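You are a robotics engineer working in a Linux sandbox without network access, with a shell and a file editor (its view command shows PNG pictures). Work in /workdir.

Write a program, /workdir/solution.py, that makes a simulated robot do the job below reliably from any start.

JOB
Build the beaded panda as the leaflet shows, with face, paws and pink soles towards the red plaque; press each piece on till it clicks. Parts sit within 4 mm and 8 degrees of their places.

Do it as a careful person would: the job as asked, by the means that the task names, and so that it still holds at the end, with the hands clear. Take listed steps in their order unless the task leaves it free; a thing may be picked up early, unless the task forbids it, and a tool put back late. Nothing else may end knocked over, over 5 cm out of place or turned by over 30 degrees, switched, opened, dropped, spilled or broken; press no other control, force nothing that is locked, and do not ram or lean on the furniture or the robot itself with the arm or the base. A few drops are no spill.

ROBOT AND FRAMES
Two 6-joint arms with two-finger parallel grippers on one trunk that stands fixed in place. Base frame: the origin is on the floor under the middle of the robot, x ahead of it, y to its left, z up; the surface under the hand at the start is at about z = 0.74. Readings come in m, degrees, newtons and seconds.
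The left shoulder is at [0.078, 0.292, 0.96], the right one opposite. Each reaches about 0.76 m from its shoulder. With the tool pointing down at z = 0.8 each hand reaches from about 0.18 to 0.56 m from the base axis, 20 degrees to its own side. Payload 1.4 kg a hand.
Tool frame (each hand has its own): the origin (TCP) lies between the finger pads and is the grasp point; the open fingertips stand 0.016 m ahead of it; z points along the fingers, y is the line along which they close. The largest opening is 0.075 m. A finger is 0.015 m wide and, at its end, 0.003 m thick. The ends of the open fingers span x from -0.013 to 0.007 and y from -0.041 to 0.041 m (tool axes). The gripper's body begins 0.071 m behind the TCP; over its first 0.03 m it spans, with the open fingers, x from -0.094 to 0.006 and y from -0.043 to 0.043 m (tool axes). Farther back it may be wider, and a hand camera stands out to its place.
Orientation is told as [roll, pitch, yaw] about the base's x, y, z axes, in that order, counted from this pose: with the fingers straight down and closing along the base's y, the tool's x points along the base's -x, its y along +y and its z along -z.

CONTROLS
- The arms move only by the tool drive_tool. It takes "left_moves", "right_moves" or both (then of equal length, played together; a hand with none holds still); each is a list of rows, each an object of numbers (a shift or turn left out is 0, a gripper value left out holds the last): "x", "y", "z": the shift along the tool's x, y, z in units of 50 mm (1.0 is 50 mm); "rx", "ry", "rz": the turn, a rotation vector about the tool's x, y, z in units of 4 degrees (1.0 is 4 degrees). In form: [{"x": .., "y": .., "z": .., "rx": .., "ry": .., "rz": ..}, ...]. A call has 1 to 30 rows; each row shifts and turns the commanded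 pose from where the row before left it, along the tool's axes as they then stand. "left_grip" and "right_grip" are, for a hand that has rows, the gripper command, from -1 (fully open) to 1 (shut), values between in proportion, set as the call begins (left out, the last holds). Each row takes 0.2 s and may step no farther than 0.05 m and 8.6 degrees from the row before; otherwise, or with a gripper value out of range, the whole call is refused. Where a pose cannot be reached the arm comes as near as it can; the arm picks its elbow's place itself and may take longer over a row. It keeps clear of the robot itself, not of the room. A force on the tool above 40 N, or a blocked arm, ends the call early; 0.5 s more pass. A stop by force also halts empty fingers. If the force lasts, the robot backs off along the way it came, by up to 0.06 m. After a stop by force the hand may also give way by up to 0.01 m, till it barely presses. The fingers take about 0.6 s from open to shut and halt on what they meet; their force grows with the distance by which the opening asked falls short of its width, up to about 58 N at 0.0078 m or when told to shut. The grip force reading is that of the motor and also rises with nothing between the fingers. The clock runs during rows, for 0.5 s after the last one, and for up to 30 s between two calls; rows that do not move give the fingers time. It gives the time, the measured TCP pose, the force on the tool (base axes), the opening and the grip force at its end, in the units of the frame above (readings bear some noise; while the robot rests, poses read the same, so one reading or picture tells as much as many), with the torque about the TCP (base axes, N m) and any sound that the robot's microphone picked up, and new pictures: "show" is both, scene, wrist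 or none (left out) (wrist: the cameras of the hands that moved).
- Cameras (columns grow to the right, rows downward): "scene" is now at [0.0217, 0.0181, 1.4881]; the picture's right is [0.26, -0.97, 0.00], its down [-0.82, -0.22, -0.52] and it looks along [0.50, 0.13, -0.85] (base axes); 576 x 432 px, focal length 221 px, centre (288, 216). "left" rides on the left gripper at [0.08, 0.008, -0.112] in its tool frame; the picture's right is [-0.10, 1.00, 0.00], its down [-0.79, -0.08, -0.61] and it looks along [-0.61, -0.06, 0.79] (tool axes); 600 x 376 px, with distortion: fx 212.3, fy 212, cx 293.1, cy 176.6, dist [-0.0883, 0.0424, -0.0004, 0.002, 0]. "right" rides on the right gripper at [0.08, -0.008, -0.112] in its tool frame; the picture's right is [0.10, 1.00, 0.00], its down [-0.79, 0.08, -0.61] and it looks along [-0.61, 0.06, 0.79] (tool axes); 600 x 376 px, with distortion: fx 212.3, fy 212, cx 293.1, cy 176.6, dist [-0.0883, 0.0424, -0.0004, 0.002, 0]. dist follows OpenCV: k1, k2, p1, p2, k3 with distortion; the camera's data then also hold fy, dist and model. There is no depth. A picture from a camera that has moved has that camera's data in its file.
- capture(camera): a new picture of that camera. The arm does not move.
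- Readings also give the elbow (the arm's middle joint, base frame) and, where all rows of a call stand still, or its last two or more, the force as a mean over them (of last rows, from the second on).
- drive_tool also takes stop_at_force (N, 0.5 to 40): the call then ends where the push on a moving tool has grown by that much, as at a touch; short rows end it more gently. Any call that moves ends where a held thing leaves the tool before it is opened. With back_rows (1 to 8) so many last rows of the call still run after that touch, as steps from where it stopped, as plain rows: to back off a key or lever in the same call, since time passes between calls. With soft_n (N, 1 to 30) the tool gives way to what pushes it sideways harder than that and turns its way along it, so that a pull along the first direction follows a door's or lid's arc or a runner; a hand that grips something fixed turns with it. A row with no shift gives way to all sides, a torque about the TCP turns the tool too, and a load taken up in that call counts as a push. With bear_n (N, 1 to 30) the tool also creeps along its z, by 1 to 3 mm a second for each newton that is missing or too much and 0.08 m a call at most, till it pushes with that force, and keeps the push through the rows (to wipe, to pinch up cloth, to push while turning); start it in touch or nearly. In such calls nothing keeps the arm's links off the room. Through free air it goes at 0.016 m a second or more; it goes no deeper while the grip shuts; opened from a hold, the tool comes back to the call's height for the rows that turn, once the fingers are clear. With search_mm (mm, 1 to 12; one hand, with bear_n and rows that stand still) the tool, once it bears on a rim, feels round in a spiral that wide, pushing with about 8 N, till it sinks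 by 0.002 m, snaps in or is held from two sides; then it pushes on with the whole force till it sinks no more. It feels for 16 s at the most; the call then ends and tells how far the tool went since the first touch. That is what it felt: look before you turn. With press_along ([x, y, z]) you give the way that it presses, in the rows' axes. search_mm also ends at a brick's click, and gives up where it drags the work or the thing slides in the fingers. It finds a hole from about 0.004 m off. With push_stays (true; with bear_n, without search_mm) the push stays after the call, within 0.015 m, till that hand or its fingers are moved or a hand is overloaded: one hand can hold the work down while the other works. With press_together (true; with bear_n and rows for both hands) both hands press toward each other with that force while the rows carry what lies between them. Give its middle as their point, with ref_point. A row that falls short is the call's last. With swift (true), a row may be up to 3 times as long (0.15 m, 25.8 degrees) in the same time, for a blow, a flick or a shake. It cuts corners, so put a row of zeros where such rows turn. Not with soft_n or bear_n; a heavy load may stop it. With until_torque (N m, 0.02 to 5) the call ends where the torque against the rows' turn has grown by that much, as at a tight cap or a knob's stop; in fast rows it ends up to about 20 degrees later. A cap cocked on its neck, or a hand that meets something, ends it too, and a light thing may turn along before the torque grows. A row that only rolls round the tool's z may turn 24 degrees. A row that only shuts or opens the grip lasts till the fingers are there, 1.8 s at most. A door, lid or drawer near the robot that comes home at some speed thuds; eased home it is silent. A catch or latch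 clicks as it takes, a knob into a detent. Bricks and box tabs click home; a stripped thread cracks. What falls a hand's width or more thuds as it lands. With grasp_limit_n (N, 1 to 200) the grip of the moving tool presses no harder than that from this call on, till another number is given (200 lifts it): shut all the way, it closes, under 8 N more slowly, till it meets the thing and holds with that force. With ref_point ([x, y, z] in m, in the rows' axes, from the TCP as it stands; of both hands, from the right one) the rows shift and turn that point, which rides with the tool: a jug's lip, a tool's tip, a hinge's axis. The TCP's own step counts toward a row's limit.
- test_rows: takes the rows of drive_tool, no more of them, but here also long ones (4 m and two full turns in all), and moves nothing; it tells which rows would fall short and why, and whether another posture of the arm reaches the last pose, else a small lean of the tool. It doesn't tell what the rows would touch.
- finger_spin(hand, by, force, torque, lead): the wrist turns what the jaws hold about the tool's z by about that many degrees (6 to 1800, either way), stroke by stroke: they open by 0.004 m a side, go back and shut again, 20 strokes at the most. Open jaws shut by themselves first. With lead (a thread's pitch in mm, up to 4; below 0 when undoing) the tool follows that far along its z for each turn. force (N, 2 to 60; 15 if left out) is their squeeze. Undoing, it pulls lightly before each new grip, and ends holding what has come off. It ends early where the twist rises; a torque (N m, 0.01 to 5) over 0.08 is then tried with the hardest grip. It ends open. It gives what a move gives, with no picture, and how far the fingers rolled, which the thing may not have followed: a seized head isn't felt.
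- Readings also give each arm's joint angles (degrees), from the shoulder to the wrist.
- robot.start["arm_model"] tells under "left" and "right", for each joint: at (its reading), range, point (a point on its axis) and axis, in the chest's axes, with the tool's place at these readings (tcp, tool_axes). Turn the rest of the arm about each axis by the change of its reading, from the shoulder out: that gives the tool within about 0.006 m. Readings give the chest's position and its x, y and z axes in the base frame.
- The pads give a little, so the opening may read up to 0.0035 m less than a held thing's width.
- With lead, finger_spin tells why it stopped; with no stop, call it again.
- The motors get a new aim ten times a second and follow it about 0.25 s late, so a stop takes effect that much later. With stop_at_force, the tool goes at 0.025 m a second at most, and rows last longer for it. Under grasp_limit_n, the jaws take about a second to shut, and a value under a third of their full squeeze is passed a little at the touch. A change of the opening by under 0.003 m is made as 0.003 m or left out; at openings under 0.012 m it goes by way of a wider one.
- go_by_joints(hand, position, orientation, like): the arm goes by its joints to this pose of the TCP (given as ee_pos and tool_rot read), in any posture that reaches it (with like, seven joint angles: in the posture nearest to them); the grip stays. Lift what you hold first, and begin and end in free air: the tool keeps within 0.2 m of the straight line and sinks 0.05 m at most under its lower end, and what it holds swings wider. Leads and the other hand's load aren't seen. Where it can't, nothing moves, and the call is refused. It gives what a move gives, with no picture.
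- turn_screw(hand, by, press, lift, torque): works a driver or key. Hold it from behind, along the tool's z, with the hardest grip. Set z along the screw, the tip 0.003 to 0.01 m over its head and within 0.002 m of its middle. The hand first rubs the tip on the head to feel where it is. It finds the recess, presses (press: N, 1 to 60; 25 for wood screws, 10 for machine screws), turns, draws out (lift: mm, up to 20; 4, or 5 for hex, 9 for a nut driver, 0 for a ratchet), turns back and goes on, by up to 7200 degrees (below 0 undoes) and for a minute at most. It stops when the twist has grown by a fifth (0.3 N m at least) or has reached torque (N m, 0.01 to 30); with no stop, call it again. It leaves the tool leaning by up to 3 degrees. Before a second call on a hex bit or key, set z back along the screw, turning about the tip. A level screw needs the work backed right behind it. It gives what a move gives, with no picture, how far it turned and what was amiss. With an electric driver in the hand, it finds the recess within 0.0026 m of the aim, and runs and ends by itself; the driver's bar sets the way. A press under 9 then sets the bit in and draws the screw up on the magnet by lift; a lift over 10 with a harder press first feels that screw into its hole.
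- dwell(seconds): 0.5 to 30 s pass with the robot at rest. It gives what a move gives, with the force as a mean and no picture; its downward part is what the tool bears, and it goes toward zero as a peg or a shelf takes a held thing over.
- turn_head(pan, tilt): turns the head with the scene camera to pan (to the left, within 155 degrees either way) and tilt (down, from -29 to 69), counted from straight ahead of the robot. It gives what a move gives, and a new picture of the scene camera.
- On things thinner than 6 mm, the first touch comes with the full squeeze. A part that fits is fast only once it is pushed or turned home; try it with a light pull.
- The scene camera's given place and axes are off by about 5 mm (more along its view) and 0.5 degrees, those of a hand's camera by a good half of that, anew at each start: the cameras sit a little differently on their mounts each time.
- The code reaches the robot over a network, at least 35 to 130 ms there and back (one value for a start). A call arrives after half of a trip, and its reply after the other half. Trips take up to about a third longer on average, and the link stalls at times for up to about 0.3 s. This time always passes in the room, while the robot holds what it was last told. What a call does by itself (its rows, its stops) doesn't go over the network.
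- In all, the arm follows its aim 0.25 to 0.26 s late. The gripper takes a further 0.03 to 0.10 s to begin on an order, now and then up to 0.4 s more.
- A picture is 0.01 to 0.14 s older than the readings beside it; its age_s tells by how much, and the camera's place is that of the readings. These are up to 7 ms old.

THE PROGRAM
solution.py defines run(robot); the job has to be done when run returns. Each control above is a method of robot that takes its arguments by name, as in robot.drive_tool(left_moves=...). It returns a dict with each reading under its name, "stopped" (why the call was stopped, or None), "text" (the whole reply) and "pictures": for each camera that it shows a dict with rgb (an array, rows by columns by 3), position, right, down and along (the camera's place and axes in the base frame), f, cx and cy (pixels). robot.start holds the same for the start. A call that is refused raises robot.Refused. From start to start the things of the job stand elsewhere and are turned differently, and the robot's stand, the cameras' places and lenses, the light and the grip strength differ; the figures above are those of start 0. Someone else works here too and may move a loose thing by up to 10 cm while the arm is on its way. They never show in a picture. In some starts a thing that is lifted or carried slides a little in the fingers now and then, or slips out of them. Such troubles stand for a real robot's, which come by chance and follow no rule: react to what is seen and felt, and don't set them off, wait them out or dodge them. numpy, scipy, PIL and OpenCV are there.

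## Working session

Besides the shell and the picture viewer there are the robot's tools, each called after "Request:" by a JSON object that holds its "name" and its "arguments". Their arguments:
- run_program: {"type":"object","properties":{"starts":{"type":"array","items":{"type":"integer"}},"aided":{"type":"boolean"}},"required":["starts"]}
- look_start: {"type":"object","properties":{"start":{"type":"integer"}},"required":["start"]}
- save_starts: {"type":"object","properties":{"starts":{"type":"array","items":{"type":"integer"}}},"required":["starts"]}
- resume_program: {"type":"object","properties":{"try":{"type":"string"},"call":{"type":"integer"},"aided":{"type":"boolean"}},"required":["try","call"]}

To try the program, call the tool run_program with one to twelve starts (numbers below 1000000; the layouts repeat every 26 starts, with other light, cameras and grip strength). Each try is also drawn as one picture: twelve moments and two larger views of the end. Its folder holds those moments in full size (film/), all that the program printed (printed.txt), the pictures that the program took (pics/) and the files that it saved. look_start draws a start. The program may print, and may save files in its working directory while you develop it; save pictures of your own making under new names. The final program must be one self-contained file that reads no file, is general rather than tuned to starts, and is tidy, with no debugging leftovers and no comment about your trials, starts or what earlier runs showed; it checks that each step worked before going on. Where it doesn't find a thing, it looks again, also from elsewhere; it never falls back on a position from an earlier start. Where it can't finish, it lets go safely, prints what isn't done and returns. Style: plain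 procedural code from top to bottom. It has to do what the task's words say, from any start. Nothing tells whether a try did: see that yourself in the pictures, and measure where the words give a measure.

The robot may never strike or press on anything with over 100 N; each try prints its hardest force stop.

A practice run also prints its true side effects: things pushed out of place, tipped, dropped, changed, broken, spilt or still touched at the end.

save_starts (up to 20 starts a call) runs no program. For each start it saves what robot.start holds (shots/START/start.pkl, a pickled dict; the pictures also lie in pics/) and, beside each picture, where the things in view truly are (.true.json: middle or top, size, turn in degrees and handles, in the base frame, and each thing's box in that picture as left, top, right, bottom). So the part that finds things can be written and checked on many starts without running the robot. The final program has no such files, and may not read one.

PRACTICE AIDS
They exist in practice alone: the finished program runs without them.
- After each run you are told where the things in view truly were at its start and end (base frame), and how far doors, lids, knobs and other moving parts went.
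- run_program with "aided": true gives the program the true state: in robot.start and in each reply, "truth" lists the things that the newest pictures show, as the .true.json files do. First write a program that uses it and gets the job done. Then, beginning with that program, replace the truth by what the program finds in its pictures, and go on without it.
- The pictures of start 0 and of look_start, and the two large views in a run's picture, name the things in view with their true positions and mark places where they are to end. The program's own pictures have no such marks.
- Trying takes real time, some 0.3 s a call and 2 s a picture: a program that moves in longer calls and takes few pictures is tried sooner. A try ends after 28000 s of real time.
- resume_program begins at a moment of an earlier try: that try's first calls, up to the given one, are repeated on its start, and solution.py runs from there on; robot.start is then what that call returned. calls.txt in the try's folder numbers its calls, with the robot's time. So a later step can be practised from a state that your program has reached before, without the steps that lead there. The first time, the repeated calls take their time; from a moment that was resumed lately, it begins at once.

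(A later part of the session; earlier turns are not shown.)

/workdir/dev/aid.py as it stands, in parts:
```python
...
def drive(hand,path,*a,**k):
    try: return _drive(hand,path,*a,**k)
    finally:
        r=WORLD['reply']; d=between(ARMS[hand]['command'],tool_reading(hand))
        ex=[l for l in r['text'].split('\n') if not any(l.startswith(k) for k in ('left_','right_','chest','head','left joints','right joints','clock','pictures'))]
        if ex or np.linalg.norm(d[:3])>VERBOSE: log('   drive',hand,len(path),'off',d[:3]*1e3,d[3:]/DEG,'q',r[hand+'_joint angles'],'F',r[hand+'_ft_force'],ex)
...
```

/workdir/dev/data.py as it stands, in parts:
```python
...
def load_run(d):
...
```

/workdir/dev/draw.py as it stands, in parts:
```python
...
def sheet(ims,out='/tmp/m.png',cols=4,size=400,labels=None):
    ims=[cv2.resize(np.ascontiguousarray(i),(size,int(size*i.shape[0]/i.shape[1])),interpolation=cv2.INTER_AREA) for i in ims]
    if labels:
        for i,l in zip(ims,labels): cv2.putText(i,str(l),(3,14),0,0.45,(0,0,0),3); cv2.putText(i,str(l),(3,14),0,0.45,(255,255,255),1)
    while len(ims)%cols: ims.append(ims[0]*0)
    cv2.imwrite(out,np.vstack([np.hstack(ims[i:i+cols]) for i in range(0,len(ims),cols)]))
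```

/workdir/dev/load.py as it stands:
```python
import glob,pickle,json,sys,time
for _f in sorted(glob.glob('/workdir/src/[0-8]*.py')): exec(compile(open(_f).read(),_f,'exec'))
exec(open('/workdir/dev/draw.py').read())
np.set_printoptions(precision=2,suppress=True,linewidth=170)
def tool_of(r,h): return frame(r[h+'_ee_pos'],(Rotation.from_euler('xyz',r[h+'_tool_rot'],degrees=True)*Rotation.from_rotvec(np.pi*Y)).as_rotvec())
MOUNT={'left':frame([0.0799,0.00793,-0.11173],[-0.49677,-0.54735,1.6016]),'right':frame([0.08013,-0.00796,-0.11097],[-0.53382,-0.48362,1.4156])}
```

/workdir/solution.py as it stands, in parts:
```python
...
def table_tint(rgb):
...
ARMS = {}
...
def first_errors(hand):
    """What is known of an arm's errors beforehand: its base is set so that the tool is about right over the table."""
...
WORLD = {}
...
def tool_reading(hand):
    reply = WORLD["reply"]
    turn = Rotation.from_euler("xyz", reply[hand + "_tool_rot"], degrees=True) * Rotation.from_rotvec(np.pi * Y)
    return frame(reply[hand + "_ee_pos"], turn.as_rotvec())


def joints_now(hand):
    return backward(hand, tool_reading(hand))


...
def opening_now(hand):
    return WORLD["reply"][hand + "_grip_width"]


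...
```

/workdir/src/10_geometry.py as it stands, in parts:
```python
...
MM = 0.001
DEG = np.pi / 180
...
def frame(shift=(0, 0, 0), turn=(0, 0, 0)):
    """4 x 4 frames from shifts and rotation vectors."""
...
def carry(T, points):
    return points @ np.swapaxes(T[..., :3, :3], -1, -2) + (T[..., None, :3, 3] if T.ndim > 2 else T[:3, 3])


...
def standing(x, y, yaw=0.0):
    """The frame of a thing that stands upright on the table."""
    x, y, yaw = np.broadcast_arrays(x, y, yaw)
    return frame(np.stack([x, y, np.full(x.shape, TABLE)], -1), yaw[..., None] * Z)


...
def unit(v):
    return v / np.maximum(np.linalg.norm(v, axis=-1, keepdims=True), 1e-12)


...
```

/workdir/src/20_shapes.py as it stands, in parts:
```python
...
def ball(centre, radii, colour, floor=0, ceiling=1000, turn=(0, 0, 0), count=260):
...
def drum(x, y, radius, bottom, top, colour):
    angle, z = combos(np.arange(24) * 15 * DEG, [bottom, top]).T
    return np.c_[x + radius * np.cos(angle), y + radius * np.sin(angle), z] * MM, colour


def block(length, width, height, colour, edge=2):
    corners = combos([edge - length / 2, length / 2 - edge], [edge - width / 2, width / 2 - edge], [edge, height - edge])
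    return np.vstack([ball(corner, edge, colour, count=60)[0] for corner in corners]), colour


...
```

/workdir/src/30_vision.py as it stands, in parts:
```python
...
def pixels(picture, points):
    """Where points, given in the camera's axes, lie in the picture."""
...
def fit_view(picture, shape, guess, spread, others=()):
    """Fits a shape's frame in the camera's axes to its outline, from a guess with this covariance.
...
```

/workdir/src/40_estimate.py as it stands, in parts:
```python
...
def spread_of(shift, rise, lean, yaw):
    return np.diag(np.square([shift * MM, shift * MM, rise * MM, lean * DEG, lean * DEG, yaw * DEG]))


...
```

View /tmp/m.png

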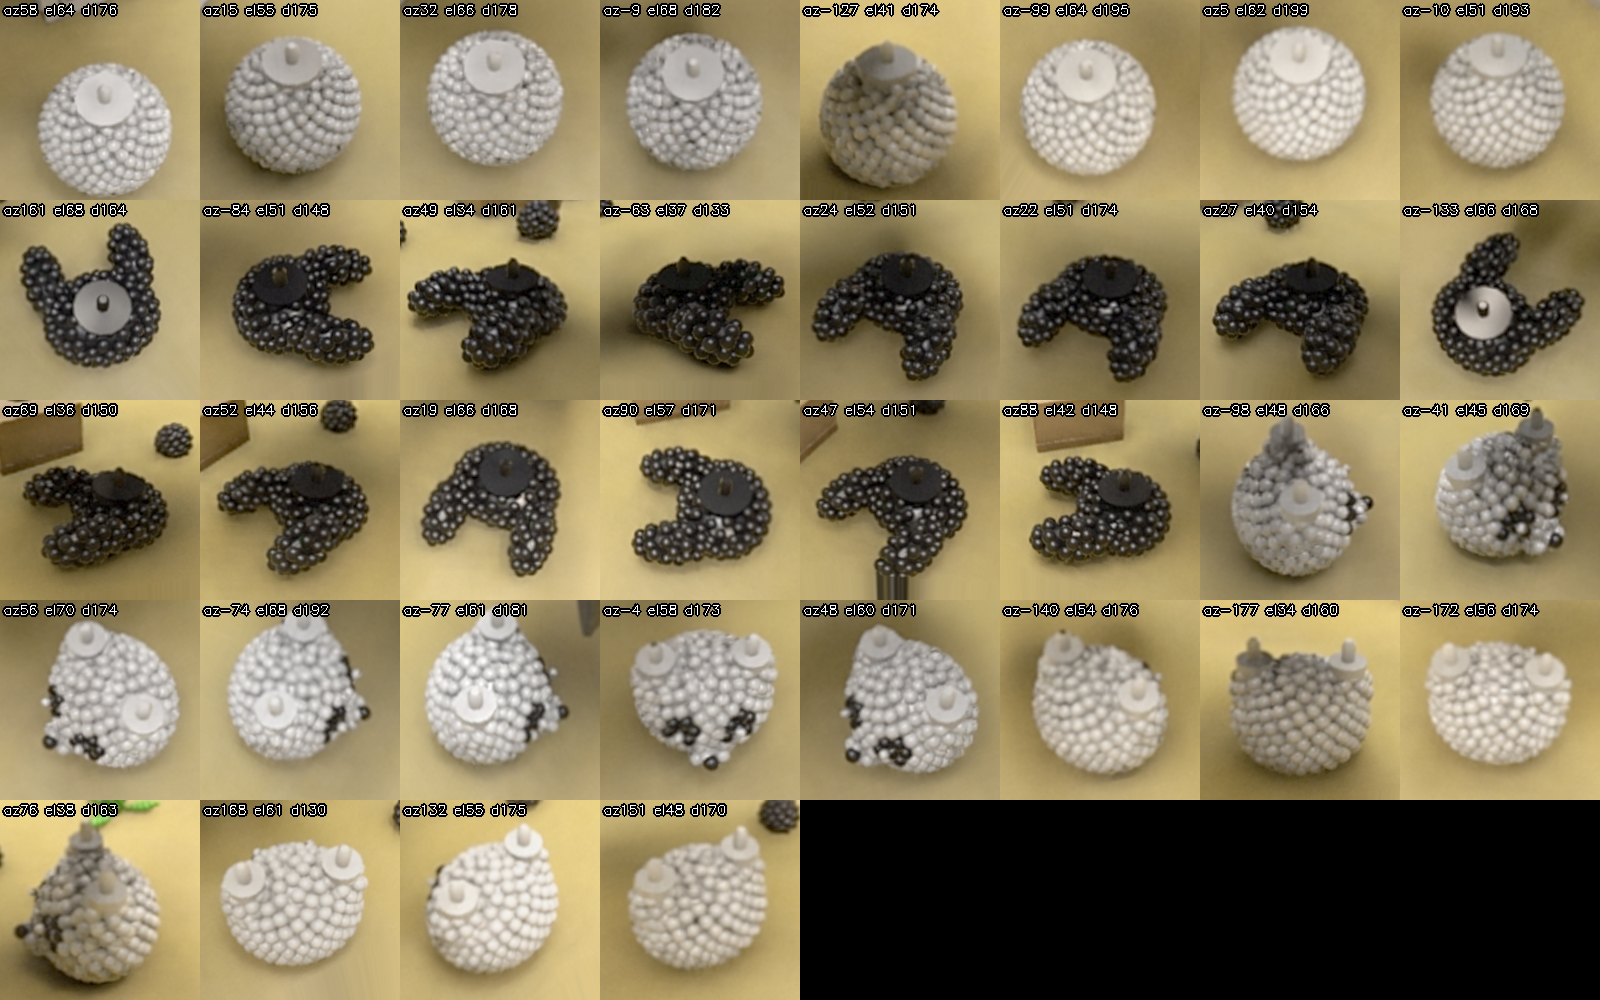

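View /tmp/m2.png

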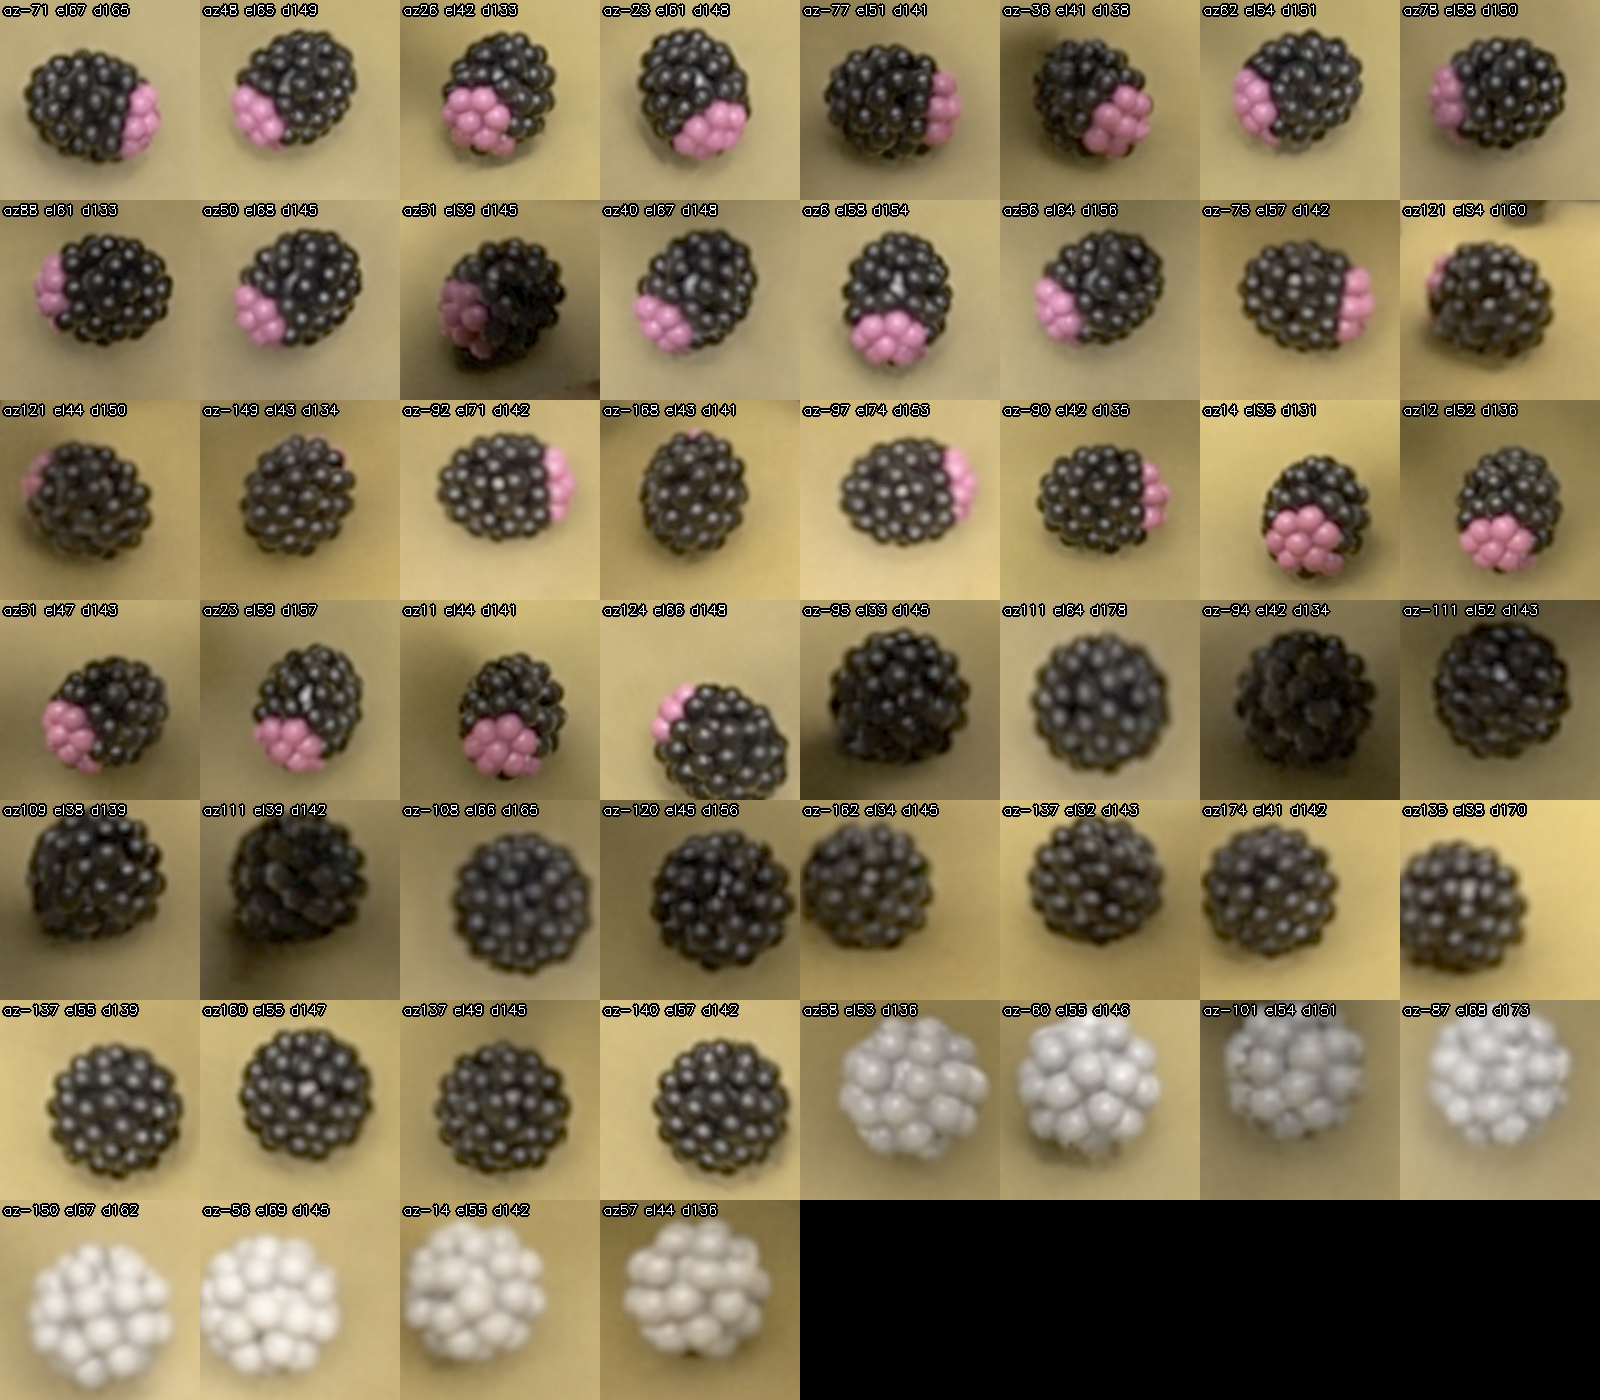

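View /tmp/m3.png

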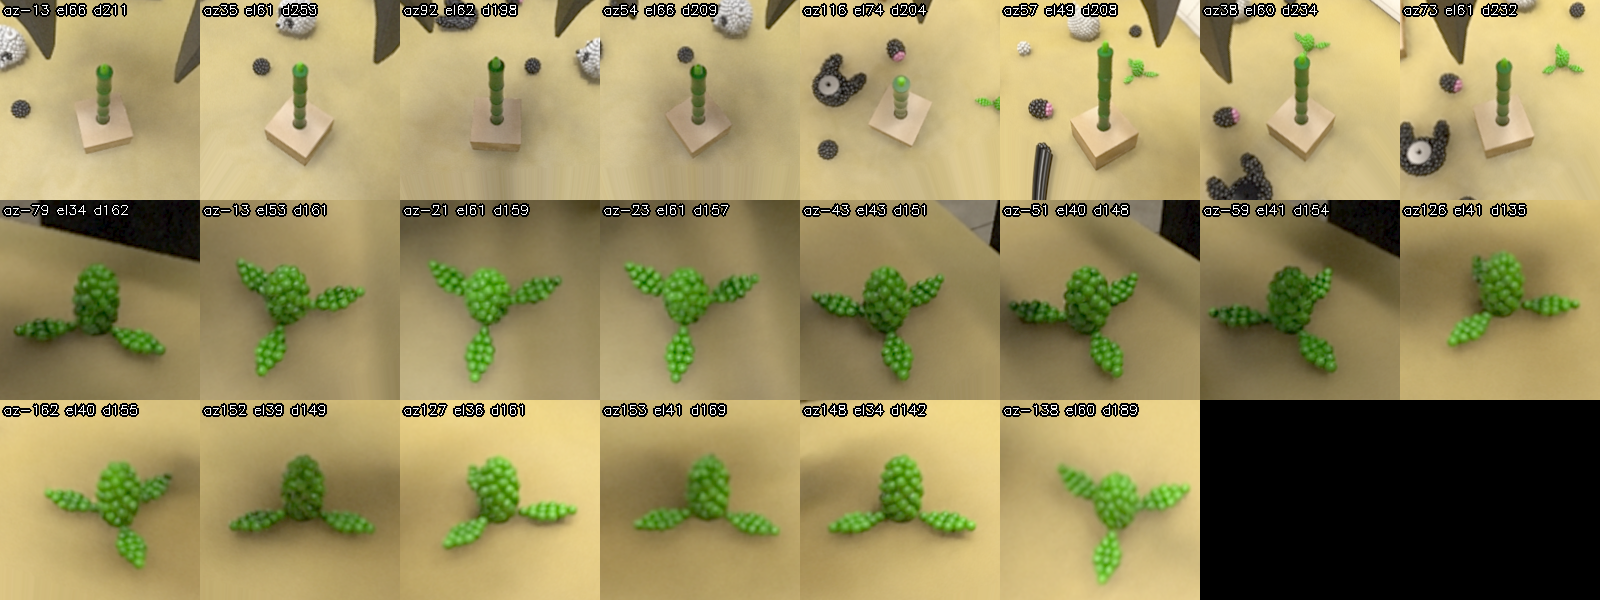

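```bash
cd /workdir; sed -n 18,28p runs/018_start19/out.txt | cut -c1-250; sed -n 20,32p runs/018_start19/calls.txt; python3 - <<'E'
exec(open('/workdir/dev/data.py').read())
D=load_run('018_start19')
for h,t,P in D['views'][7:16]: print(h,t['name'],P['age_s'],P['joints']/DEG)
E
```

```text
  42.6    drive left 5 off [1.63 2.06 1.54] [ 0.1  -0.05 -0.33] q [19.8, 12.7, 0.0, 92.7, 76.8, 86.7, -69.7] F [-0.1, -0.3, -0.2] []
  42.6 left 8 [355.45 221.07 972.25 -89.81   4.75] match 1.00 74 dq [-0.04 -0.53  0.8  -4.05 -1.25  0.14] 0.2 3.8
  42.6 cal [-0.05 -0.54  0.79 -4.04 -1.3   0.24] [-12.02   4.87   4.27  -1.87   0.14   4.01   1.59   0.31   3.4 ] [2, 2, 8, 2, 3, 0, 2, 5, 5]
  46.9    drive left 15 off [-0.67 -0.88 -1.82] [ 0.06 -0.06  0.26] q [3.4, 67.6, 0.0, 31.7, 70.6, 89.4, -7.9] F [2.8, 0.3, -0.1] []
  49.2    drive left 4 off [ 1.03 -1.19  1.95] [ 0.08  0.24 -0.16] q [1.5, 61.7, 0.0, 44.0, 62.4, 77.1, -41.2] F [0.1, -0.9, -0.1] []
  50.9    drive left 3 off [ 1.23 -1.43  2.33] [ 0.23 -0.19 -0.3 ] q [7.5, 62.8, 0.0, 40.3, 71.6, 82.2, -43.9] F [2.5, -0.7, 0.4] []
  53.4    drive left 4 off [ 0.34 -0.41  2.5 ] [ 0.23 -0.48 -0.27] q [9.6, 60.5, 0.0, 46.6, 76.2, 86.3, -81.9] F [-1.1, -0.5, -0.5] []
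  53.4 panda body done
  57.9    drive left 17 off [1.48 0.   2.15] [ 0.32 -0.21  0.02] q [55.8, 42.5, 0.0, 88.1, 52.7, 87.6, -76.9] F [0.0, 0.0, -0.5] []
  61.8    drive left 8 off [ 1.52 -1.6   1.17] [0.47 0.16 0.08] q [40.7, 27.6, 0.0, 114.6, 15.3, 86.8, -8.4] F [0.1, -1.1, -0.5] []
  65.9    drive left 8 off [-0.91  1.48 -1.42] [ 0.08  0.03 -0.36] q [54.2, 44.8, 0.0, 85.5, 56.7, 129.2, 95.4] F [0.9, 1.1, -0.1] []
20 37.8 s test_rows
21 40.5 s drive_tool
22 40.8 s test_rows
23 42.6 s drive_tool
24 43.1 s test_rows
25 46.9 s drive_tool
26 47.2 s test_rows
27 49.2 s drive_tool
28 49.5 s test_rows
29 50.9 s drive_tool
30 51.2 s test_rows
31 53.4 s drive_tool
32 53.7 s test_rows
left panda plinth 0.026 [-14.98  32.68 -15.79 -13.79   0.33 -56.26]
left panda plinth 0.048 [-19.79  12.69   2.67 -13.16  -3.27 -69.74]
left panda body 0.033 [ -3.46  67.48 -58.05 -19.54  -0.6   -7.82]
left panda body 0.045 [ -1.49  61.79 -46.14 -27.48 -12.97 -41.24]
left panda body 0.046 [ -7.51  62.92 -49.86 -18.3   -7.83 -43.89]
left panda body 0.037 [ -9.66  60.45 -43.22 -13.93  -3.71 -81.86]
left panda shoulder yoke 0.053 [-55.8   42.45  -1.79 -37.41  -2.39 -77.02]
left panda shoulder yoke 0.045 [-40.68  27.57  24.67 -74.73  -3.21  -8.42]
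left panda shoulder yoke 0.051 [-54.21  44.81  -4.57 -33.22  39.2   95.47]
```

```bash
cd /workdir; cat > /tmp/shp.py <<'E'
exec(open('/workdir/dev/data.py').read())
def body(p): return [ball((0,0,p[0]),(p[1],p[1],p[2]),'white',0,50),drum(0,0,12,48,50,'white'),drum(0,0,2.3,50,58,'white')]
def ear(p): return [ball((0,0,p[0]),(p[1],p[1],p[2]),'black')]
def tail(p): return [ball((0,0,p[0]),(p[1],p[1],p[2]),'white')]
def foot(p): return [ball((0,0,p[0]),p[1:4],'black'),ball((p[4],p[5],p[6]),p[7:10],'pink',turn=(p[10],0,0))]
def head(p): return [ball((0,0,p[0]),p[1:4],'white',0)]+[drum(s*p[4],p[5],p[6],p[7],42,'white') for s in(1,-1)]+[drum(s*p[4],p[5],2.3,42,50,'white') for s in(1,-1)]+[ball((0,p[8],p[9]),p[10:13],'white'),ball((0,p[13],p[14]),2.6,'black')]
def yoke(p): return [ball((0,0,p[0]),p[1:4],'black',0,19),drum(0,0,11,17,19,'black'),drum(0,0,2.3,19,27,'black')]+[ball(q[:3],(q[3],q[4],q[5]),'black',turn=(q[6],0,q[7])) for q in (p[4:12],p[12:20])]
def sprig(p): return [ball((0,0,p[0]),(p[1],p[1],p[2]),'green')]+[(carry(frame(turn=a*DEG*Z),ball((0,-p[3],p[4]),(p[5],p[6],p[7]),'green',turn=(p[8],0,0))[0]),'green') for a in p[9:12]]
def stalk(p): return [drum(0,0,p[0],30,124,'green'),block(50,50,30,'wood',1)]
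MODELS={'body':(body,[25,27.5,27.5]),'ear':(ear,[7.5,10.6,10.3]),'tail':(tail,[9,9.7,9.7]),
 'foot':(foot,[10.5,11.5,14,11, 0,-11,14,7,3.5,6.5,-20]),
 'head':(head,[20,26.5,24,21.5, 17,0,7.5,34, -22,15,6,5,5,-27,16]),
 'yoke':(yoke,[9.5,21,21,9.5, 20,-22,9,7.5,16,7.5,0,30, -17,-24,9,7.5,16,7.5,0,-10]),
 'sprig':(sprig,[13,8,13,18,5,4.5,11,2.5,0, -30,90,210]),'stalk':(stalk,[5.5])}
OFF={'yoke':(-0.5,8.5),'head':(0,2.5),'sprig':(0,0),'foot':(0,0.5)}
RUNS=['018_start19','018_start22']
Ds=[load_run(d) for d in RUNS]
def pose0(n,t): return standing(*t['centre'][:2],t['yaw']*DEG)@frame(np.r_[OFF.get(n,(0,0)),0]*MM)
def views(n): return [(k,t,P) for k,D in enumerate(Ds) for h,t,P in D['views'] if t and n in t['name']]
E
cat > /tmp/a.py <<'E'
exec(open('/tmp/shp.py').read())
rows=[]
for n in ('body','ear','tail','foot','head','yoke'):
    f,p=MODELS[n]; sh=f(np.array(p,float))
    for k,t,P in views(n):
        T=pose0(n,t); M=np.linalg.inv(P['camera'])@T
        v=fit_view(P,sh,M,spread_of(5,5,0.5,1),P['hiding']); v=fit_view(P,sh,v['frame'],spread_of(2,2,0.5,1),P['hiding'])
        c=np.array([0,0,t['size'][2]/2]); a=unit(carry(M,c)); b=unit(carry(v['frame'],c))
        w=P['camera'][:3,:3]@np.cross(b,a)  # camera turn needed
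        q=P['joints']; Rz=frame(turn=-q[0]*Z)[:3,:3]
        print(k,P['hand'][0],'%5s'%n,'m%.2f'%v['match'],'q',np.round(q/DEG),'pitch %4.0f'%(q[1:4].sum()/DEG),'turn(rad,pitch,up)',Rz@w/DEG)
E
python3 /tmp/a.py | sort -s -k1,2
```

```text
0 l  body m0.99 q [ -3.  67. -58. -20.  -1.  -8.] pitch  -10 turn(rad,pitch,up) [-0.6  -3.37  0.31]
0 l  body m0.85 q [ -1.  62. -46. -27. -13. -41.] pitch  -12 turn(rad,pitch,up) [-0.12  0.74 -0.5 ]
0 l  body m0.96 q [ -8.  63. -50. -18.  -8. -44.] pitch   -5 turn(rad,pitch,up) [ 0.16  0.98 -0.24]
0 l  body m1.00 q [-10.  60. -43. -14.  -4. -82.] pitch    3 turn(rad,pitch,up) [ 0.28  0.69 -0.26]
0 l   ear m0.90 q [-21.  22.  38. -68. -41. -73.] pitch   -8 turn(rad,pitch,up) [ 0.58 -0.07 -0.05]
0 l   ear m1.00 q [-27.  27.  22. -46.   8.  79.] pitch    3 turn(rad,pitch,up) [-0.03  0.01  0.01]
0 l   ear m0.76 q [ -28.   20.   40.  -49.  -33. -104.] pitch   12 turn(rad,pitch,up) [ 0.56 -0.2   0.2 ]
0 l   ear m1.00 q [ -35.   20.   38.  -49.  -21. -104.] pitch    9 turn(rad,pitch,up) [ 0.97 -0.26  0.05]
0 l   ear m0.90 q [-31.  57. -24. -48. -35. -60.] pitch  -15 turn(rad,pitch,up) [ 2.1   0.25 -0.23]
0 l   ear m0.81 q [-33.  56. -23. -28. -34. -92.] pitch    5 turn(rad,pitch,up) [ 1.87  0.23 -0.09]
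0 l   ear m1.00 q [-32.  69. -49. -16.   2.  61.] pitch    3 turn(rad,pitch,up) [0.64 0.89 0.47]
0 l   ear m1.00 q [-39.  45.  -5. -42.  30.  78.] pitch   -2 turn(rad,pitch,up) [0.28 0.9  0.85]
0 l  tail m0.89 q [-19.  66. -44. -28.  23.  67.] pitch   -6 turn(rad,pitch,up) [-0.6   0.73  0.45]
0 l  tail m0.97 q [-15.  67. -45. -36.  -1.  -8.] pitch  -14 turn(rad,pitch,up) [ 0.42  1.17 -0.36]
0 l  tail m0.94 q [-20.  63. -38. -27. -17. -70.] pitch   -3 turn(rad,pitch,up) [ 1.65  0.61 -0.23]
0 l  tail m1.00 q [-26.  54. -25. -26.  -5. -82.] pitch    3 turn(rad,pitch,up) [ 1.1   0.67 -0.02]
0 l  foot m0.98 q [  5.  65. -46. -21.  -3. -42.] pitch   -2 turn(rad,pitch,up) [-0.41  0.55 -0.21]
0 l  foot m1.00 q [ 18.  44.  -2. -43.   6.  56.] pitch   -0 turn(rad,pitch,up) [-0.52  0.86 -0.16]
0 l  foot m0.89 q [ 13.  36.  18. -77.  15.  24.] pitch  -23 turn(rad,pitch,up) [ 0.04  0.86 -0.04]
0 l  foot m1.00 q [ 12.  57. -26. -38.  -0.  -9.] pitch   -7 turn(rad,pitch,up) [ 0.3   0.79 -0.25]
0 l  foot m0.74 q [  7.  51. -16. -38. -22. -74.] pitch   -3 turn(rad,pitch,up) [ 0.24  0.55 -0.47]
0 l  foot m0.80 q [ 13.  40.   8. -67. -26. -48.] pitch  -19 turn(rad,pitch,up) [-0.05  0.43 -0.47]
0 l  foot m0.98 q [ 14.  35.  12. -49.  18.  70.] pitch   -2 turn(rad,pitch,up) [-0.66  0.94 -0.08]
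0 l  foot m0.87 q [-29.  38.   7. -56.  -6. -25.] pitch  -11 turn(rad,pitch,up) [ 0.5   0.46 -0.05]
0 l  foot m0.98 q [-32.  40.   7. -58.  -5. -22.] pitch  -11 turn(rad,pitch,up) [0.95 0.57 0.18]
0 l  foot m1.00 q [-35.  48.  -8. -41.  -3. -38.] pitch   -1 turn(rad,pitch,up) [ 0.96  0.26 -0.01]
0 l  foot m0.71 q [ -23.   32.   19.  -39.  -35. -105.] pitch   12 turn(rad,pitch,up) [ 0.61 -0.13  0.18]
0 l  foot m0.98 q [-40.  34.  17. -48.  -4. -83.] pitch    3 turn(rad,pitch,up) [ 0.78  0.31 -0.08]
0 l  foot m0.97 q [-37.  50. -10. -38.  -4. -67.] pitch    1 turn(rad,pitch,up) [ 0.38  0.   -0.11]
0 l  foot m1.00 q [-38.  31.  18. -48.  -9. -77.] pitch    1 turn(rad,pitch,up) [0.89 0.31 0.03]
0 l  head m0.76 q [-26.  65. -51. -26. -24. -58.] pitch  -12 turn(rad,pitch,up) [ 0.3  -0.05  0.12]
0 l  head m0.64 q [-32.  48. -15. -53. -12. -26.] pitch  -20 turn(rad,pitch,up) [0.94 1.52 0.68]
0 l  head m0.80 q [-24.  63. -46. -11.   7. 100.] pitch    5 turn(rad,pitch,up) [-0.03  0.89  0.32]
0 l  head m0.85 q [-37.  66. -55.  -9.  -3. -66.] pitch    2 turn(rad,pitch,up) [ 0.68  1.18 -0.06]
0 l  head m0.86 q [-35.  55. -30. -21.  -5. -80.] pitch    4 turn(rad,pitch,up) [ 0.42  1.26 -0.29]
0 l  head m0.87 q [-26.  62. -45. -26.  13.  42.] pitch   -9 turn(rad,pitch,up) [0.   1.32 0.3 ]
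0 l  head m0.83 q [-28.  59. -40. -11.  16. 104.] pitch    8 turn(rad,pitch,up) [0.56 0.56 0.4 ]
0 l  yoke m0.59 q [-56.  42.  -2. -37.  -2. -77.] pitch    3 turn(rad,pitch,up) [ 0.73 -0.72  0.01]
0 l  yoke m0.39 q [-41.  28.  25. -75.  -3.  -8.] pitch  -22 turn(rad,pitch,up) [0.83 0.62 0.38]
0 l  yoke m0.30 q [-54.  45.  -5. -33.  39.  95.] pitch    7 turn(rad,pitch,up) [-0.11 -0.32 -0.37]
0 l  yoke m0.26 q [ -44.   21.   45. -104.    3.    1.] pitch  -38 turn(rad,pitch,up) [0.18 0.07 0.24]
0 l  yoke m0.43 q [-46.  29.  20. -39.  24. 104.] pitch   10 turn(rad,pitch,up) [-0.33 -0.88 -0.76]
0 l  yoke m0.47 q [-49.  31.  13. -45.  26.  78.] pitch   -2 turn(rad,pitch,up) [ 0.22 -0.5  -0.4 ]
0 l  yoke m0.29 q [-54.  35.  12. -50.  38.  78.] pitch   -3 turn(rad,pitch,up) [ 0.06 -0.31 -0.4 ]
1 l  body m0.41 q [ 12.  59. -40. -26. -37. -82.] pitch   -7 turn(rad,pitch,up) [-1.34  0.56 -1.15]
1 l  body m0.94 q [  0.  63. -52. -17. -10. -67.] pitch   -6 turn(rad,pitch,up) [-1.33  0.25 -0.62]
1 l  body m1.00 q [  9.  62. -53.  -8.  11. 102.] pitch    2 turn(rad,pitch,up) [-1.26  0.37 -0.06]
1 l  body m0.99 q [  7.  57. -40. -18.  20.  88.] pitch   -1 turn(rad,pitch,up) [-0.65  0.26 -0.13]
1 l   ear m1.00 q [-18.  60. -28. -71.  24.  28.] pitch  -39 turn(rad,pitch,up) [-1.51  0.79 -1.69]
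1 l   ear m1.00 q [-24.  71. -48. -65.  18.  21.] pitch  -42 turn(rad,pitch,up) [-1.38  0.96 -0.22]
1 l   ear m1.00 q [-14.  75. -59. -50.   9.  15.] pitch  -34 turn(rad,pitch,up) [-1.08  1.13 -1.41]
1 l   ear m1.00 q [-10.  73. -58. -52. -16. -20.] pitch  -37 turn(rad,pitch,up) [-0.97  1.   -1.76]
1 l  tail m0.94 q [-29.  52. -20. -35.  -9. -80.] pitch   -4 turn(rad,pitch,up) [-0.63  0.28  0.02]
1 l  tail m1.00 q [-27.  53. -18. -43.  -6. -34.] pitch   -8 turn(rad,pitch,up) [-1.57  0.46 -0.62]
1 l  tail m0.89 q [-18.  42.   1. -64.   7.  22.] pitch  -21 turn(rad,pitch,up) [-1.22  0.39 -0.8 ]
1 l  tail m0.95 q [-24.  44.  -2. -39.  32.  97.] pitch    3 turn(rad,pitch,up) [-0.68 -0.06 -0.12]
1 l  foot m1.00 q [-31.  59. -32. -24.  16. 103.] pitch    3 turn(rad,pitch,up) [-0.46  0.26  0.24]
1 l  foot m0.73 q [-25.  42.   4. -82. -30. -35.] pitch  -37 turn(rad,pitch,up) [-0.3   0.32 -0.61]
1 l  foot m0.67 q [-30.  47.  -9. -65. -25. -40.] pitch  -27 turn(rad,pitch,up) [-0.4   0.55 -0.68]
1 l  foot m0.73 q [-35.  43.   1. -68.  28.  47.] pitch  -25 turn(rad,pitch,up) [-0.35  0.5   0.  ]
1 l  foot m1.00 q [-26.  55. -22. -34.   5.  93.] pitch   -1 turn(rad,pitch,up) [-1.06  0.6   0.15]
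1 l  foot m0.82 q [-32.  42.   2. -72.  20.  35.] pitch  -27 turn(rad,pitch,up) [-0.48  0.71 -0.32]
1 l  foot m1.00 q [-25.  57. -28. -31.   1.  84.] pitch   -2 turn(rad,pitch,up) [-0.5   0.71  0.16]
1 l  head m0.86 q [-16.  63. -48. -10.  18. 107.] pitch    5 turn(rad,pitch,up) [-0.4   0.37  0.26]
1 l  head m0.61 q [-22.  48. -15. -40.  40.  81.] pitch   -7 turn(rad,pitch,up) [-0.36  0.28  0.06]
1 l  head m0.96 q [-16.  66. -55. -25.  16.  53.] pitch  -14 turn(rad,pitch,up) [-1.14  0.55 -0.09]
1 l  head m0.65 q [ -8.  48. -14. -64. -31. -42.] pitch  -31 turn(rad,pitch,up) [-0.68  0.58 -1.06]
1 l  head m0.89 q [ -9.  65. -44. -30.  13.  61.] pitch   -9 turn(rad,pitch,up) [-1.65  0.71 -0.54]
1 l  head m0.82 q [ -8.  54. -31. -39.  10.  35.] pitch  -16 turn(rad,pitch,up) [-1.22  0.69 -0.89]
1 l  head m0.98 q [-16.  49. -20. -55.  12.  26.] pitch  -26 turn(rad,pitch,up) [-0.8   0.78 -0.41]
1 r   ear m1.00 q [ 20.  47.  -8. -62.  -5. -15.] pitch  -22 turn(rad,pitch,up) [ 0.84 -0.22  0.55]
1 r   ear m1.00 q [ 20.  39.   5. -49. -18. -85.] pitch   -5 turn(rad,pitch,up) [0.69 0.16 0.21]
1 r   ear m1.00 q [  26.   42.   -1.  -36.  -27. -107.] pitch    4 turn(rad,pitch,up) [-0.2  -0.16  0.1 ]
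1 r   ear m0.98 q [ 16.  48.  -8. -56.  -8. -31.] pitch  -17 turn(rad,pitch,up) [1.15 0.1  0.74]
1 r  foot m0.90 q [  8.  49. -11. -57. -31. -63.] pitch  -19 turn(rad,pitch,up) [0.33 0.07 0.2 ]
1 r  foot m0.82 q [  1.  51. -12. -76.  28.  34.] pitch  -37 turn(rad,pitch,up) [1.47 0.29 1.24]
1 r  foot m0.93 q [  9.  58. -28. -46.  20.  54.] pitch  -16 turn(rad,pitch,up) [0.85 0.14 0.46]
1 r  foot m0.95 q [  6.  62. -38. -22.  28. 100.] pitch    2 turn(rad,pitch,up) [1.02 0.53 0.37]
1 r  foot m1.00 q [ 12.  49. -14. -37.  12.  94.] pitch   -2 turn(rad,pitch,up) [0.63 0.28 0.31]
1 r  foot m0.92 q [  7.  48. -11. -44.  29.  81.] pitch   -7 turn(rad,pitch,up) [ 1.41 -0.07  0.75]
1 r  foot m0.94 q [ 18.  73. -58. -17.   5. 100.] pitch   -2 turn(rad,pitch,up) [-0.01  4.02  0.67]
1 r  yoke m0.50 q [ 40.  51. -22. -35.  10.  72.] pitch   -5 turn(rad,pitch,up) [ 1.   -0.04 -0.07]
1 r  yoke m0.28 q [ 43.  37.   9. -72. -36. -56.] pitch  -26 turn(rad,pitch,up) [-0.09  0.21 -0.32]
1 r  yoke m0.43 q [ 39.  41.  -3. -41. -33. -93.] pitch   -2 turn(rad,pitch,up) [ 0.29  0.22 -0.19]
1 r  yoke m0.46 q [  29.   41.   -3.  -37.   -9. -111.] pitch    1 turn(rad,pitch,up) [ 0.57  0.5  -0.31]
1 r  yoke m0.46 q [ 27.  35.   7. -50. -13. -71.] pitch   -8 turn(rad,pitch,up) [0.47 0.27 0.14]
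1 r  yoke m0.37 q [ 34.  42.  -5. -40. -27. -92.] pitch   -3 turn(rad,pitch,up) [-0.09  0.54 -0.42]
1 r  yoke m0.37 q [ 35.  33.  15. -63. -31. -68.] pitch  -15 turn(rad,pitch,up) [0.35 0.09 0.22]
```

```bash
cd /workdir; cat > /tmp/a.py <<'E'
exec(open('/tmp/shp.py').read())
V=[views('body')[0],views('body')[1],[v for v in views('foot') if v[0]==1][-1],[v for v in views('foot') if v[0]==1][-2]]
ims=[]
for k,t,P in V:
    im=cv2.resize(P['rgb'][...,::-1],None,fx=1.3,fy=1.3)
    M=np.linalg.inv(P['camera'])
    for u in Ds[k]['scene'][0][1]:
        p=carry(M,np.array(u['centre']))
        if p[2]>0.02: cv2.circle(im,tuple((pixels(P,p)*1.3).clip(-1e3,1e3).astype(int)),3,(0,0,255),-1)
    for pc,c in P['hiding'][:4]:
        for p in pixels(P,pc): cv2.circle(im,tuple((p*1.3).clip(-1e3,1e3).astype(int)),2,(255,255,0),-1)
    ims.append(im[::-1,::-1]); print(P['age_s'],P['joints']/DEG)
sheet(ims,cols=2,size=780)
E
python3 /tmp/a.py; grep -n "drive right" runs/018_start22/out.txt | cut -c1-200 | tail -22
```

```text
0.033 [ -3.46  67.48 -58.05 -19.54  -0.6   -7.82]
0.045 [ -1.49  61.79 -46.14 -27.48 -12.97 -41.24]
0.023 [ 18.29  73.48 -57.97 -17.3    4.97  99.53]
0.041 [  7.37  48.41 -10.96 -43.99  29.23  80.98]
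87: 228.4    drive right 4 off [2.23 1.14 1.91] [ 0.2   0.03 -0.18] q [27.5, 35.0, 0.0, 97.0, 40.4, 103.3, 71.3] F [2.3, 0.9, -0.5] []
88: 230.2    drive right 3 off [ 0.09 -0.28 -0.43] [-0.23 -0.14  0.27] q [34.4, 42.2, 0.0, 84.7, 50.3, 116.7, 92.4] F [0.9, 0.2, -1.2] []
89: 232.4    drive right 3 off [1.73 0.51 2.35] [ 0.12  0.31 -0.01] q [34.5, 32.5, 0.0, 105.2, 26.8, 120.9, 67.8] F [0.2, 0.2, 0.6] []
91: 235.4    drive right 9 off [-1.31  1.99 -2.11] [-0.   -0.35  0.02] q [20.3, 47.3, 0.0, 82.4, 28.2, 94.5, 14.9] F [-1.8, -1.7, -0.3] []
92: 238.9    drive right 7 off [2.42 1.23 2.28] [-0.03  0.05 -0.26] q [19.9, 39.2, 0.0, 95.0, 40.9, 107.8, 85.2] F [1.1, 0.9, -1.2] []
93: 240.8    drive right 3 off [-1.24  0.1  -0.25] [-0.03  0.06  0.21] q [25.7, 42.0, 0.0, 88.8, 53.6, 116.8, 107.2] F [0.0, -0.1, -0.6] []
94: 244.4    drive right 7 off [-0.36  1.34 -1.12] [-0.06 -0.53  0.01] q [16.5, 47.5, 0.0, 82.2, 33.5, 97.7, 30.7] F [0.6, 0.0, 0.3] []
96: 249.3    drive right 13 off [-1.75  2.46 -2.84] [-0.48  0.02  0.09] q [7.9, 48.8, 0.0, 78.8, 33.3, 120.7, 62.8] F [-0.2, 0.5, 1.1] []
97: 253.7    drive right 9 off [-2.02  0.97 -1.7 ] [0.46 0.05 0.07] q [1.1, 51.3, 0.0, 78.1, 14.1, 61.8, -34.4] F [-0.5, -0.2, -0.7] []
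98: 256.2    drive right 4 off [-0.67 -0.86 -2.14] [ 0.22 -0.32  0.39] q [8.9, 57.9, 0.0, 61.4, 44.7, 70.0, -54.3] F [-2.3, -0.5, 0.9] []
99: 258.9    drive right 4 off [-2.75 -2.75  0.05] [ 0.37  0.15 -0.35] q [6.0, 62.1, 0.0, 52.1, 67.8, 62.4, -100.4] F [4.0, -0.3, -0.8] []
100: 260.7    drive right 3 off [1.6  0.63 2.26] [-0.21  0.    0.02] q [12.0, 48.9, 0.0, 76.2, 53.0, 77.9, -93.8] F [0.2, 0.7, 0.8] []
101: 262.9    drive right 3 off [0.21 0.6  2.84] [-0.31  0.22 -0.05] q [7.4, 48.4, 0.0, 79.0, 46.0, 60.8, -81.0] F [1.1, -0.2, -0.9] []
102: 265.2    drive right 6 off [0.29 1.88 0.63] [-0.29 -0.12  0.24] q [18.3, 73.3, 0.0, 32.3, 72.5, 85.0, -99.5] F [-3.3, -1.0, -0.3] []
104: 270.2    drive right 19 off [-0.44 -1.84 -0.73] [ 0.53 -0.04 -0.12] q [37.8, 50.2, 0.0, 52.0, 74.4, 89.1, -102.8] F [-1.4, -2.0, -0.8] []
105: 278.2    drive right 20 off [1.78 1.63 2.48] [-0.13  0.41 -0.23] q [21.8, 54.8, 0.0, 43.9, 56.9, 86.4, -6.9] F [1.5, 1.2, 0.5] []
106: 283.5    drive right 13 off [1.08 0.24 2.69] [-0.25  0.26  0.51] q [40.1, 45.6, 0.0, 57.4, 72.6, 87.0, -54.3] F [-0.3, 0.4, -0.5] []
107: 285.4    drive right 4 off [-1.77  0.81  2.01] [-0.41  0.18  0.32] q [34.7, 43.1, 0.0, 61.0, 72.8, 85.4, -82.0] F [0.6, 1.0, 0.1] []
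109: 286.9    drive right 1 off [-0.63  0.13 -0.05] [ 0.09 -0.1  -0.1 ] q [34.7, 42.8, 0.0, 61.5, 72.5, 85.3, -82.0] F [-0.2, -0.1, -0.9] []
110: 288.4    drive right 1 off [-0.35  0.27  0.12] [ 0. -0.  0.] q [34.8, 42.8, 0.0, 61.4, 72.5, 85.3, -82.0] F [0.7, -0.3, -0.9] []
111: 290.2    drive right 1 off [-0.49  0.09  0.04] [-0.01 -0.   -0.1 ] q [34.8, 42.8, 0.0, 61.4, 72.5, 85.3, -82.0] F [-0.2, 0.0, -0.4] []
112: 296.9    drive right 29 off [-2.2   1.52  0.11] [ 0.08 -0.11 -0.23] q [-46.8, -11.0, 0.0, 108.6, 67.2, 89.5, -0.4] F [-0.2, -0.4, -0.3] []
```

View /tmp/m.png

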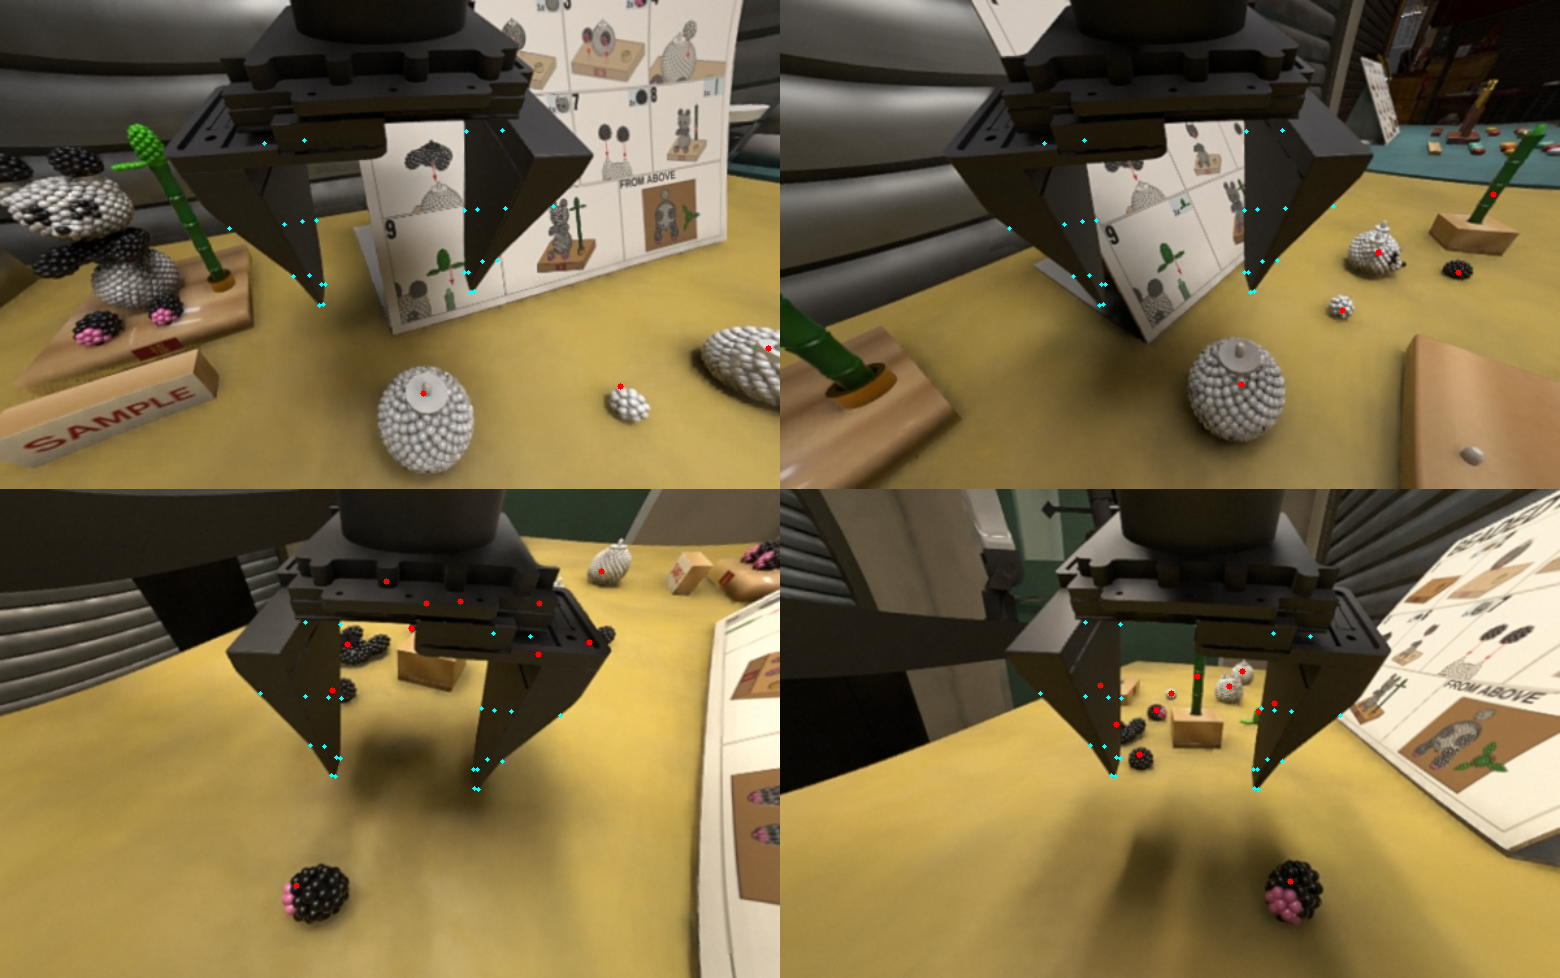

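```bash
cd /workdir; cat > /tmp/e2.py <<'E'
def run(robot):
    WORLD.update(robot=robot,reply=robot.start); h='left'; out=[]
    ARMS[h]=dict(first_errors(h),command=tool_reading(h))
    def keep(name,r):
        WORLD['reply']=r; P=r['pictures'][h]; out.append((name,dict(P,table=table_tint(P['rgb'][:260:3,::3]),joints=joints_now(h),opening=opening_now(h),F=r[h+'_ft_force'],M=r[h+'_moment'])))
    keep('start',robot.start)
    q0=joints_now(h)
    def shot(name): keep(name,robot.drive_tool(left_moves=[{}],show='wrist'))
    shot('still'); robot.dwell(seconds=2); shot('dwell')
    for name,dq in (('j4-',[0,0,0,-6,0,0]),('j4+',[0,0,0,6,0,0]),('j3+',[0,-4,8,-4,0,0]),('j2-',[0,-5,0,0,0,0]),('j4--',[0,0,0,-25,0,0]),('j4++',[0,0,0,14,0,0]),('j5+',[0,0,0,0,10,0]),('j5-',[0,0,0,0,-10,0]),('j1+',[5,0,0,0,0,0]),('j1-',[-5,0,0,0,0,0])):
        out.append((name+' out',drive(h,[q0+np.array(dq)*DEG],show=True))); out.append((name+' back',drive(h,[q0],show=True)))
    pickle.dump(out,open('B.pkl','wb'))
E
cat src/[0-8]*.py dev/aid.py /tmp/e2.py > solution.py
```

```text
(no output)
```

Request:
{"name": "resume_program", "arguments": {"try": "018_start19", "call": 25}}

```text
start 19: the program ran to its end; ended at 77 s after 23 calls; force stops 0; side effects: none; picture: runs/019_start19/film.png
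truly, at the start (base frame, m): panda plinth middle [0.404, 0.217, 0.757], turned -87.0 degrees; panda body middle [0.547, 0.267, 0.769], turned -173.0 degrees; panda shoulder yoke middle [0.308, 0.042, 0.753], turned -77.0 degrees; panda head middle [0.509, 0.04, 0.765], turned -91.0 degrees; panda ear middle [0.285, 0.137, 0.749], turned -115.0 degrees; panda foot middle [0.474, 0.36, 0.751], turned -109.0 degrees; panda ear middle [0.437, 0.002, 0.749], turned 41.0 degrees; panda foot middle [0.367, 0.108, 0.751], turned 108.0 degrees; panda tail middle [0.518, 0.137, 0.749], turned -89.0 degrees; bamboo stalk middle [0.43, -0.092, 0.808], turned -69.0 degrees; bamboo sprig middle [0.217, 0.067, 0.753], turned -166.0 degrees; sample sign middle [0.615, 0.448, 0.757], turned -84.0 degrees; stalk holder middle [0.43, -0.092, 0.755], turned -69.0 degrees; leaflet middle [0.722, 0.058, 0.873], turned -89.0 degrees
truly, at the end (base frame, m): panda plinth middle [0.404, 0.217, 0.757], turned -87.0 degrees; panda body middle [0.547, 0.267, 0.769], turned -173.0 degrees; panda shoulder yoke middle [0.308, 0.042, 0.753], turned -77.0 degrees; panda head middle [0.509, 0.04, 0.765], turned -91.0 degrees; panda ear middle [0.285, 0.137, 0.749], turned -115.0 degrees; panda foot middle [0.474, 0.36, 0.751], turned -109.0 degrees; panda ear middle [0.437, 0.002, 0.749], turned 41.0 degrees; panda foot middle [0.367, 0.108, 0.751], turned 108.0 degrees; panda tail middle [0.518, 0.137, 0.749], turned -89.0 degrees; bamboo stalk middle [0.43, -0.092, 0.808], turned -69.0 degrees; bamboo sprig middle [0.217, 0.067, 0.753], turned -166.0 degrees; sample sign middle [0.615, 0.448, 0.757], turned -84.0 degrees; sample figure middle [0.721, 0.455, 0.822], turned -82.0 degrees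; leaflet middle [0.722, 0.058, 0.873], turned -89.0 degrees; stalk holder middle [0.43, -0.092, 0.755], turned -69.0 degrees
```

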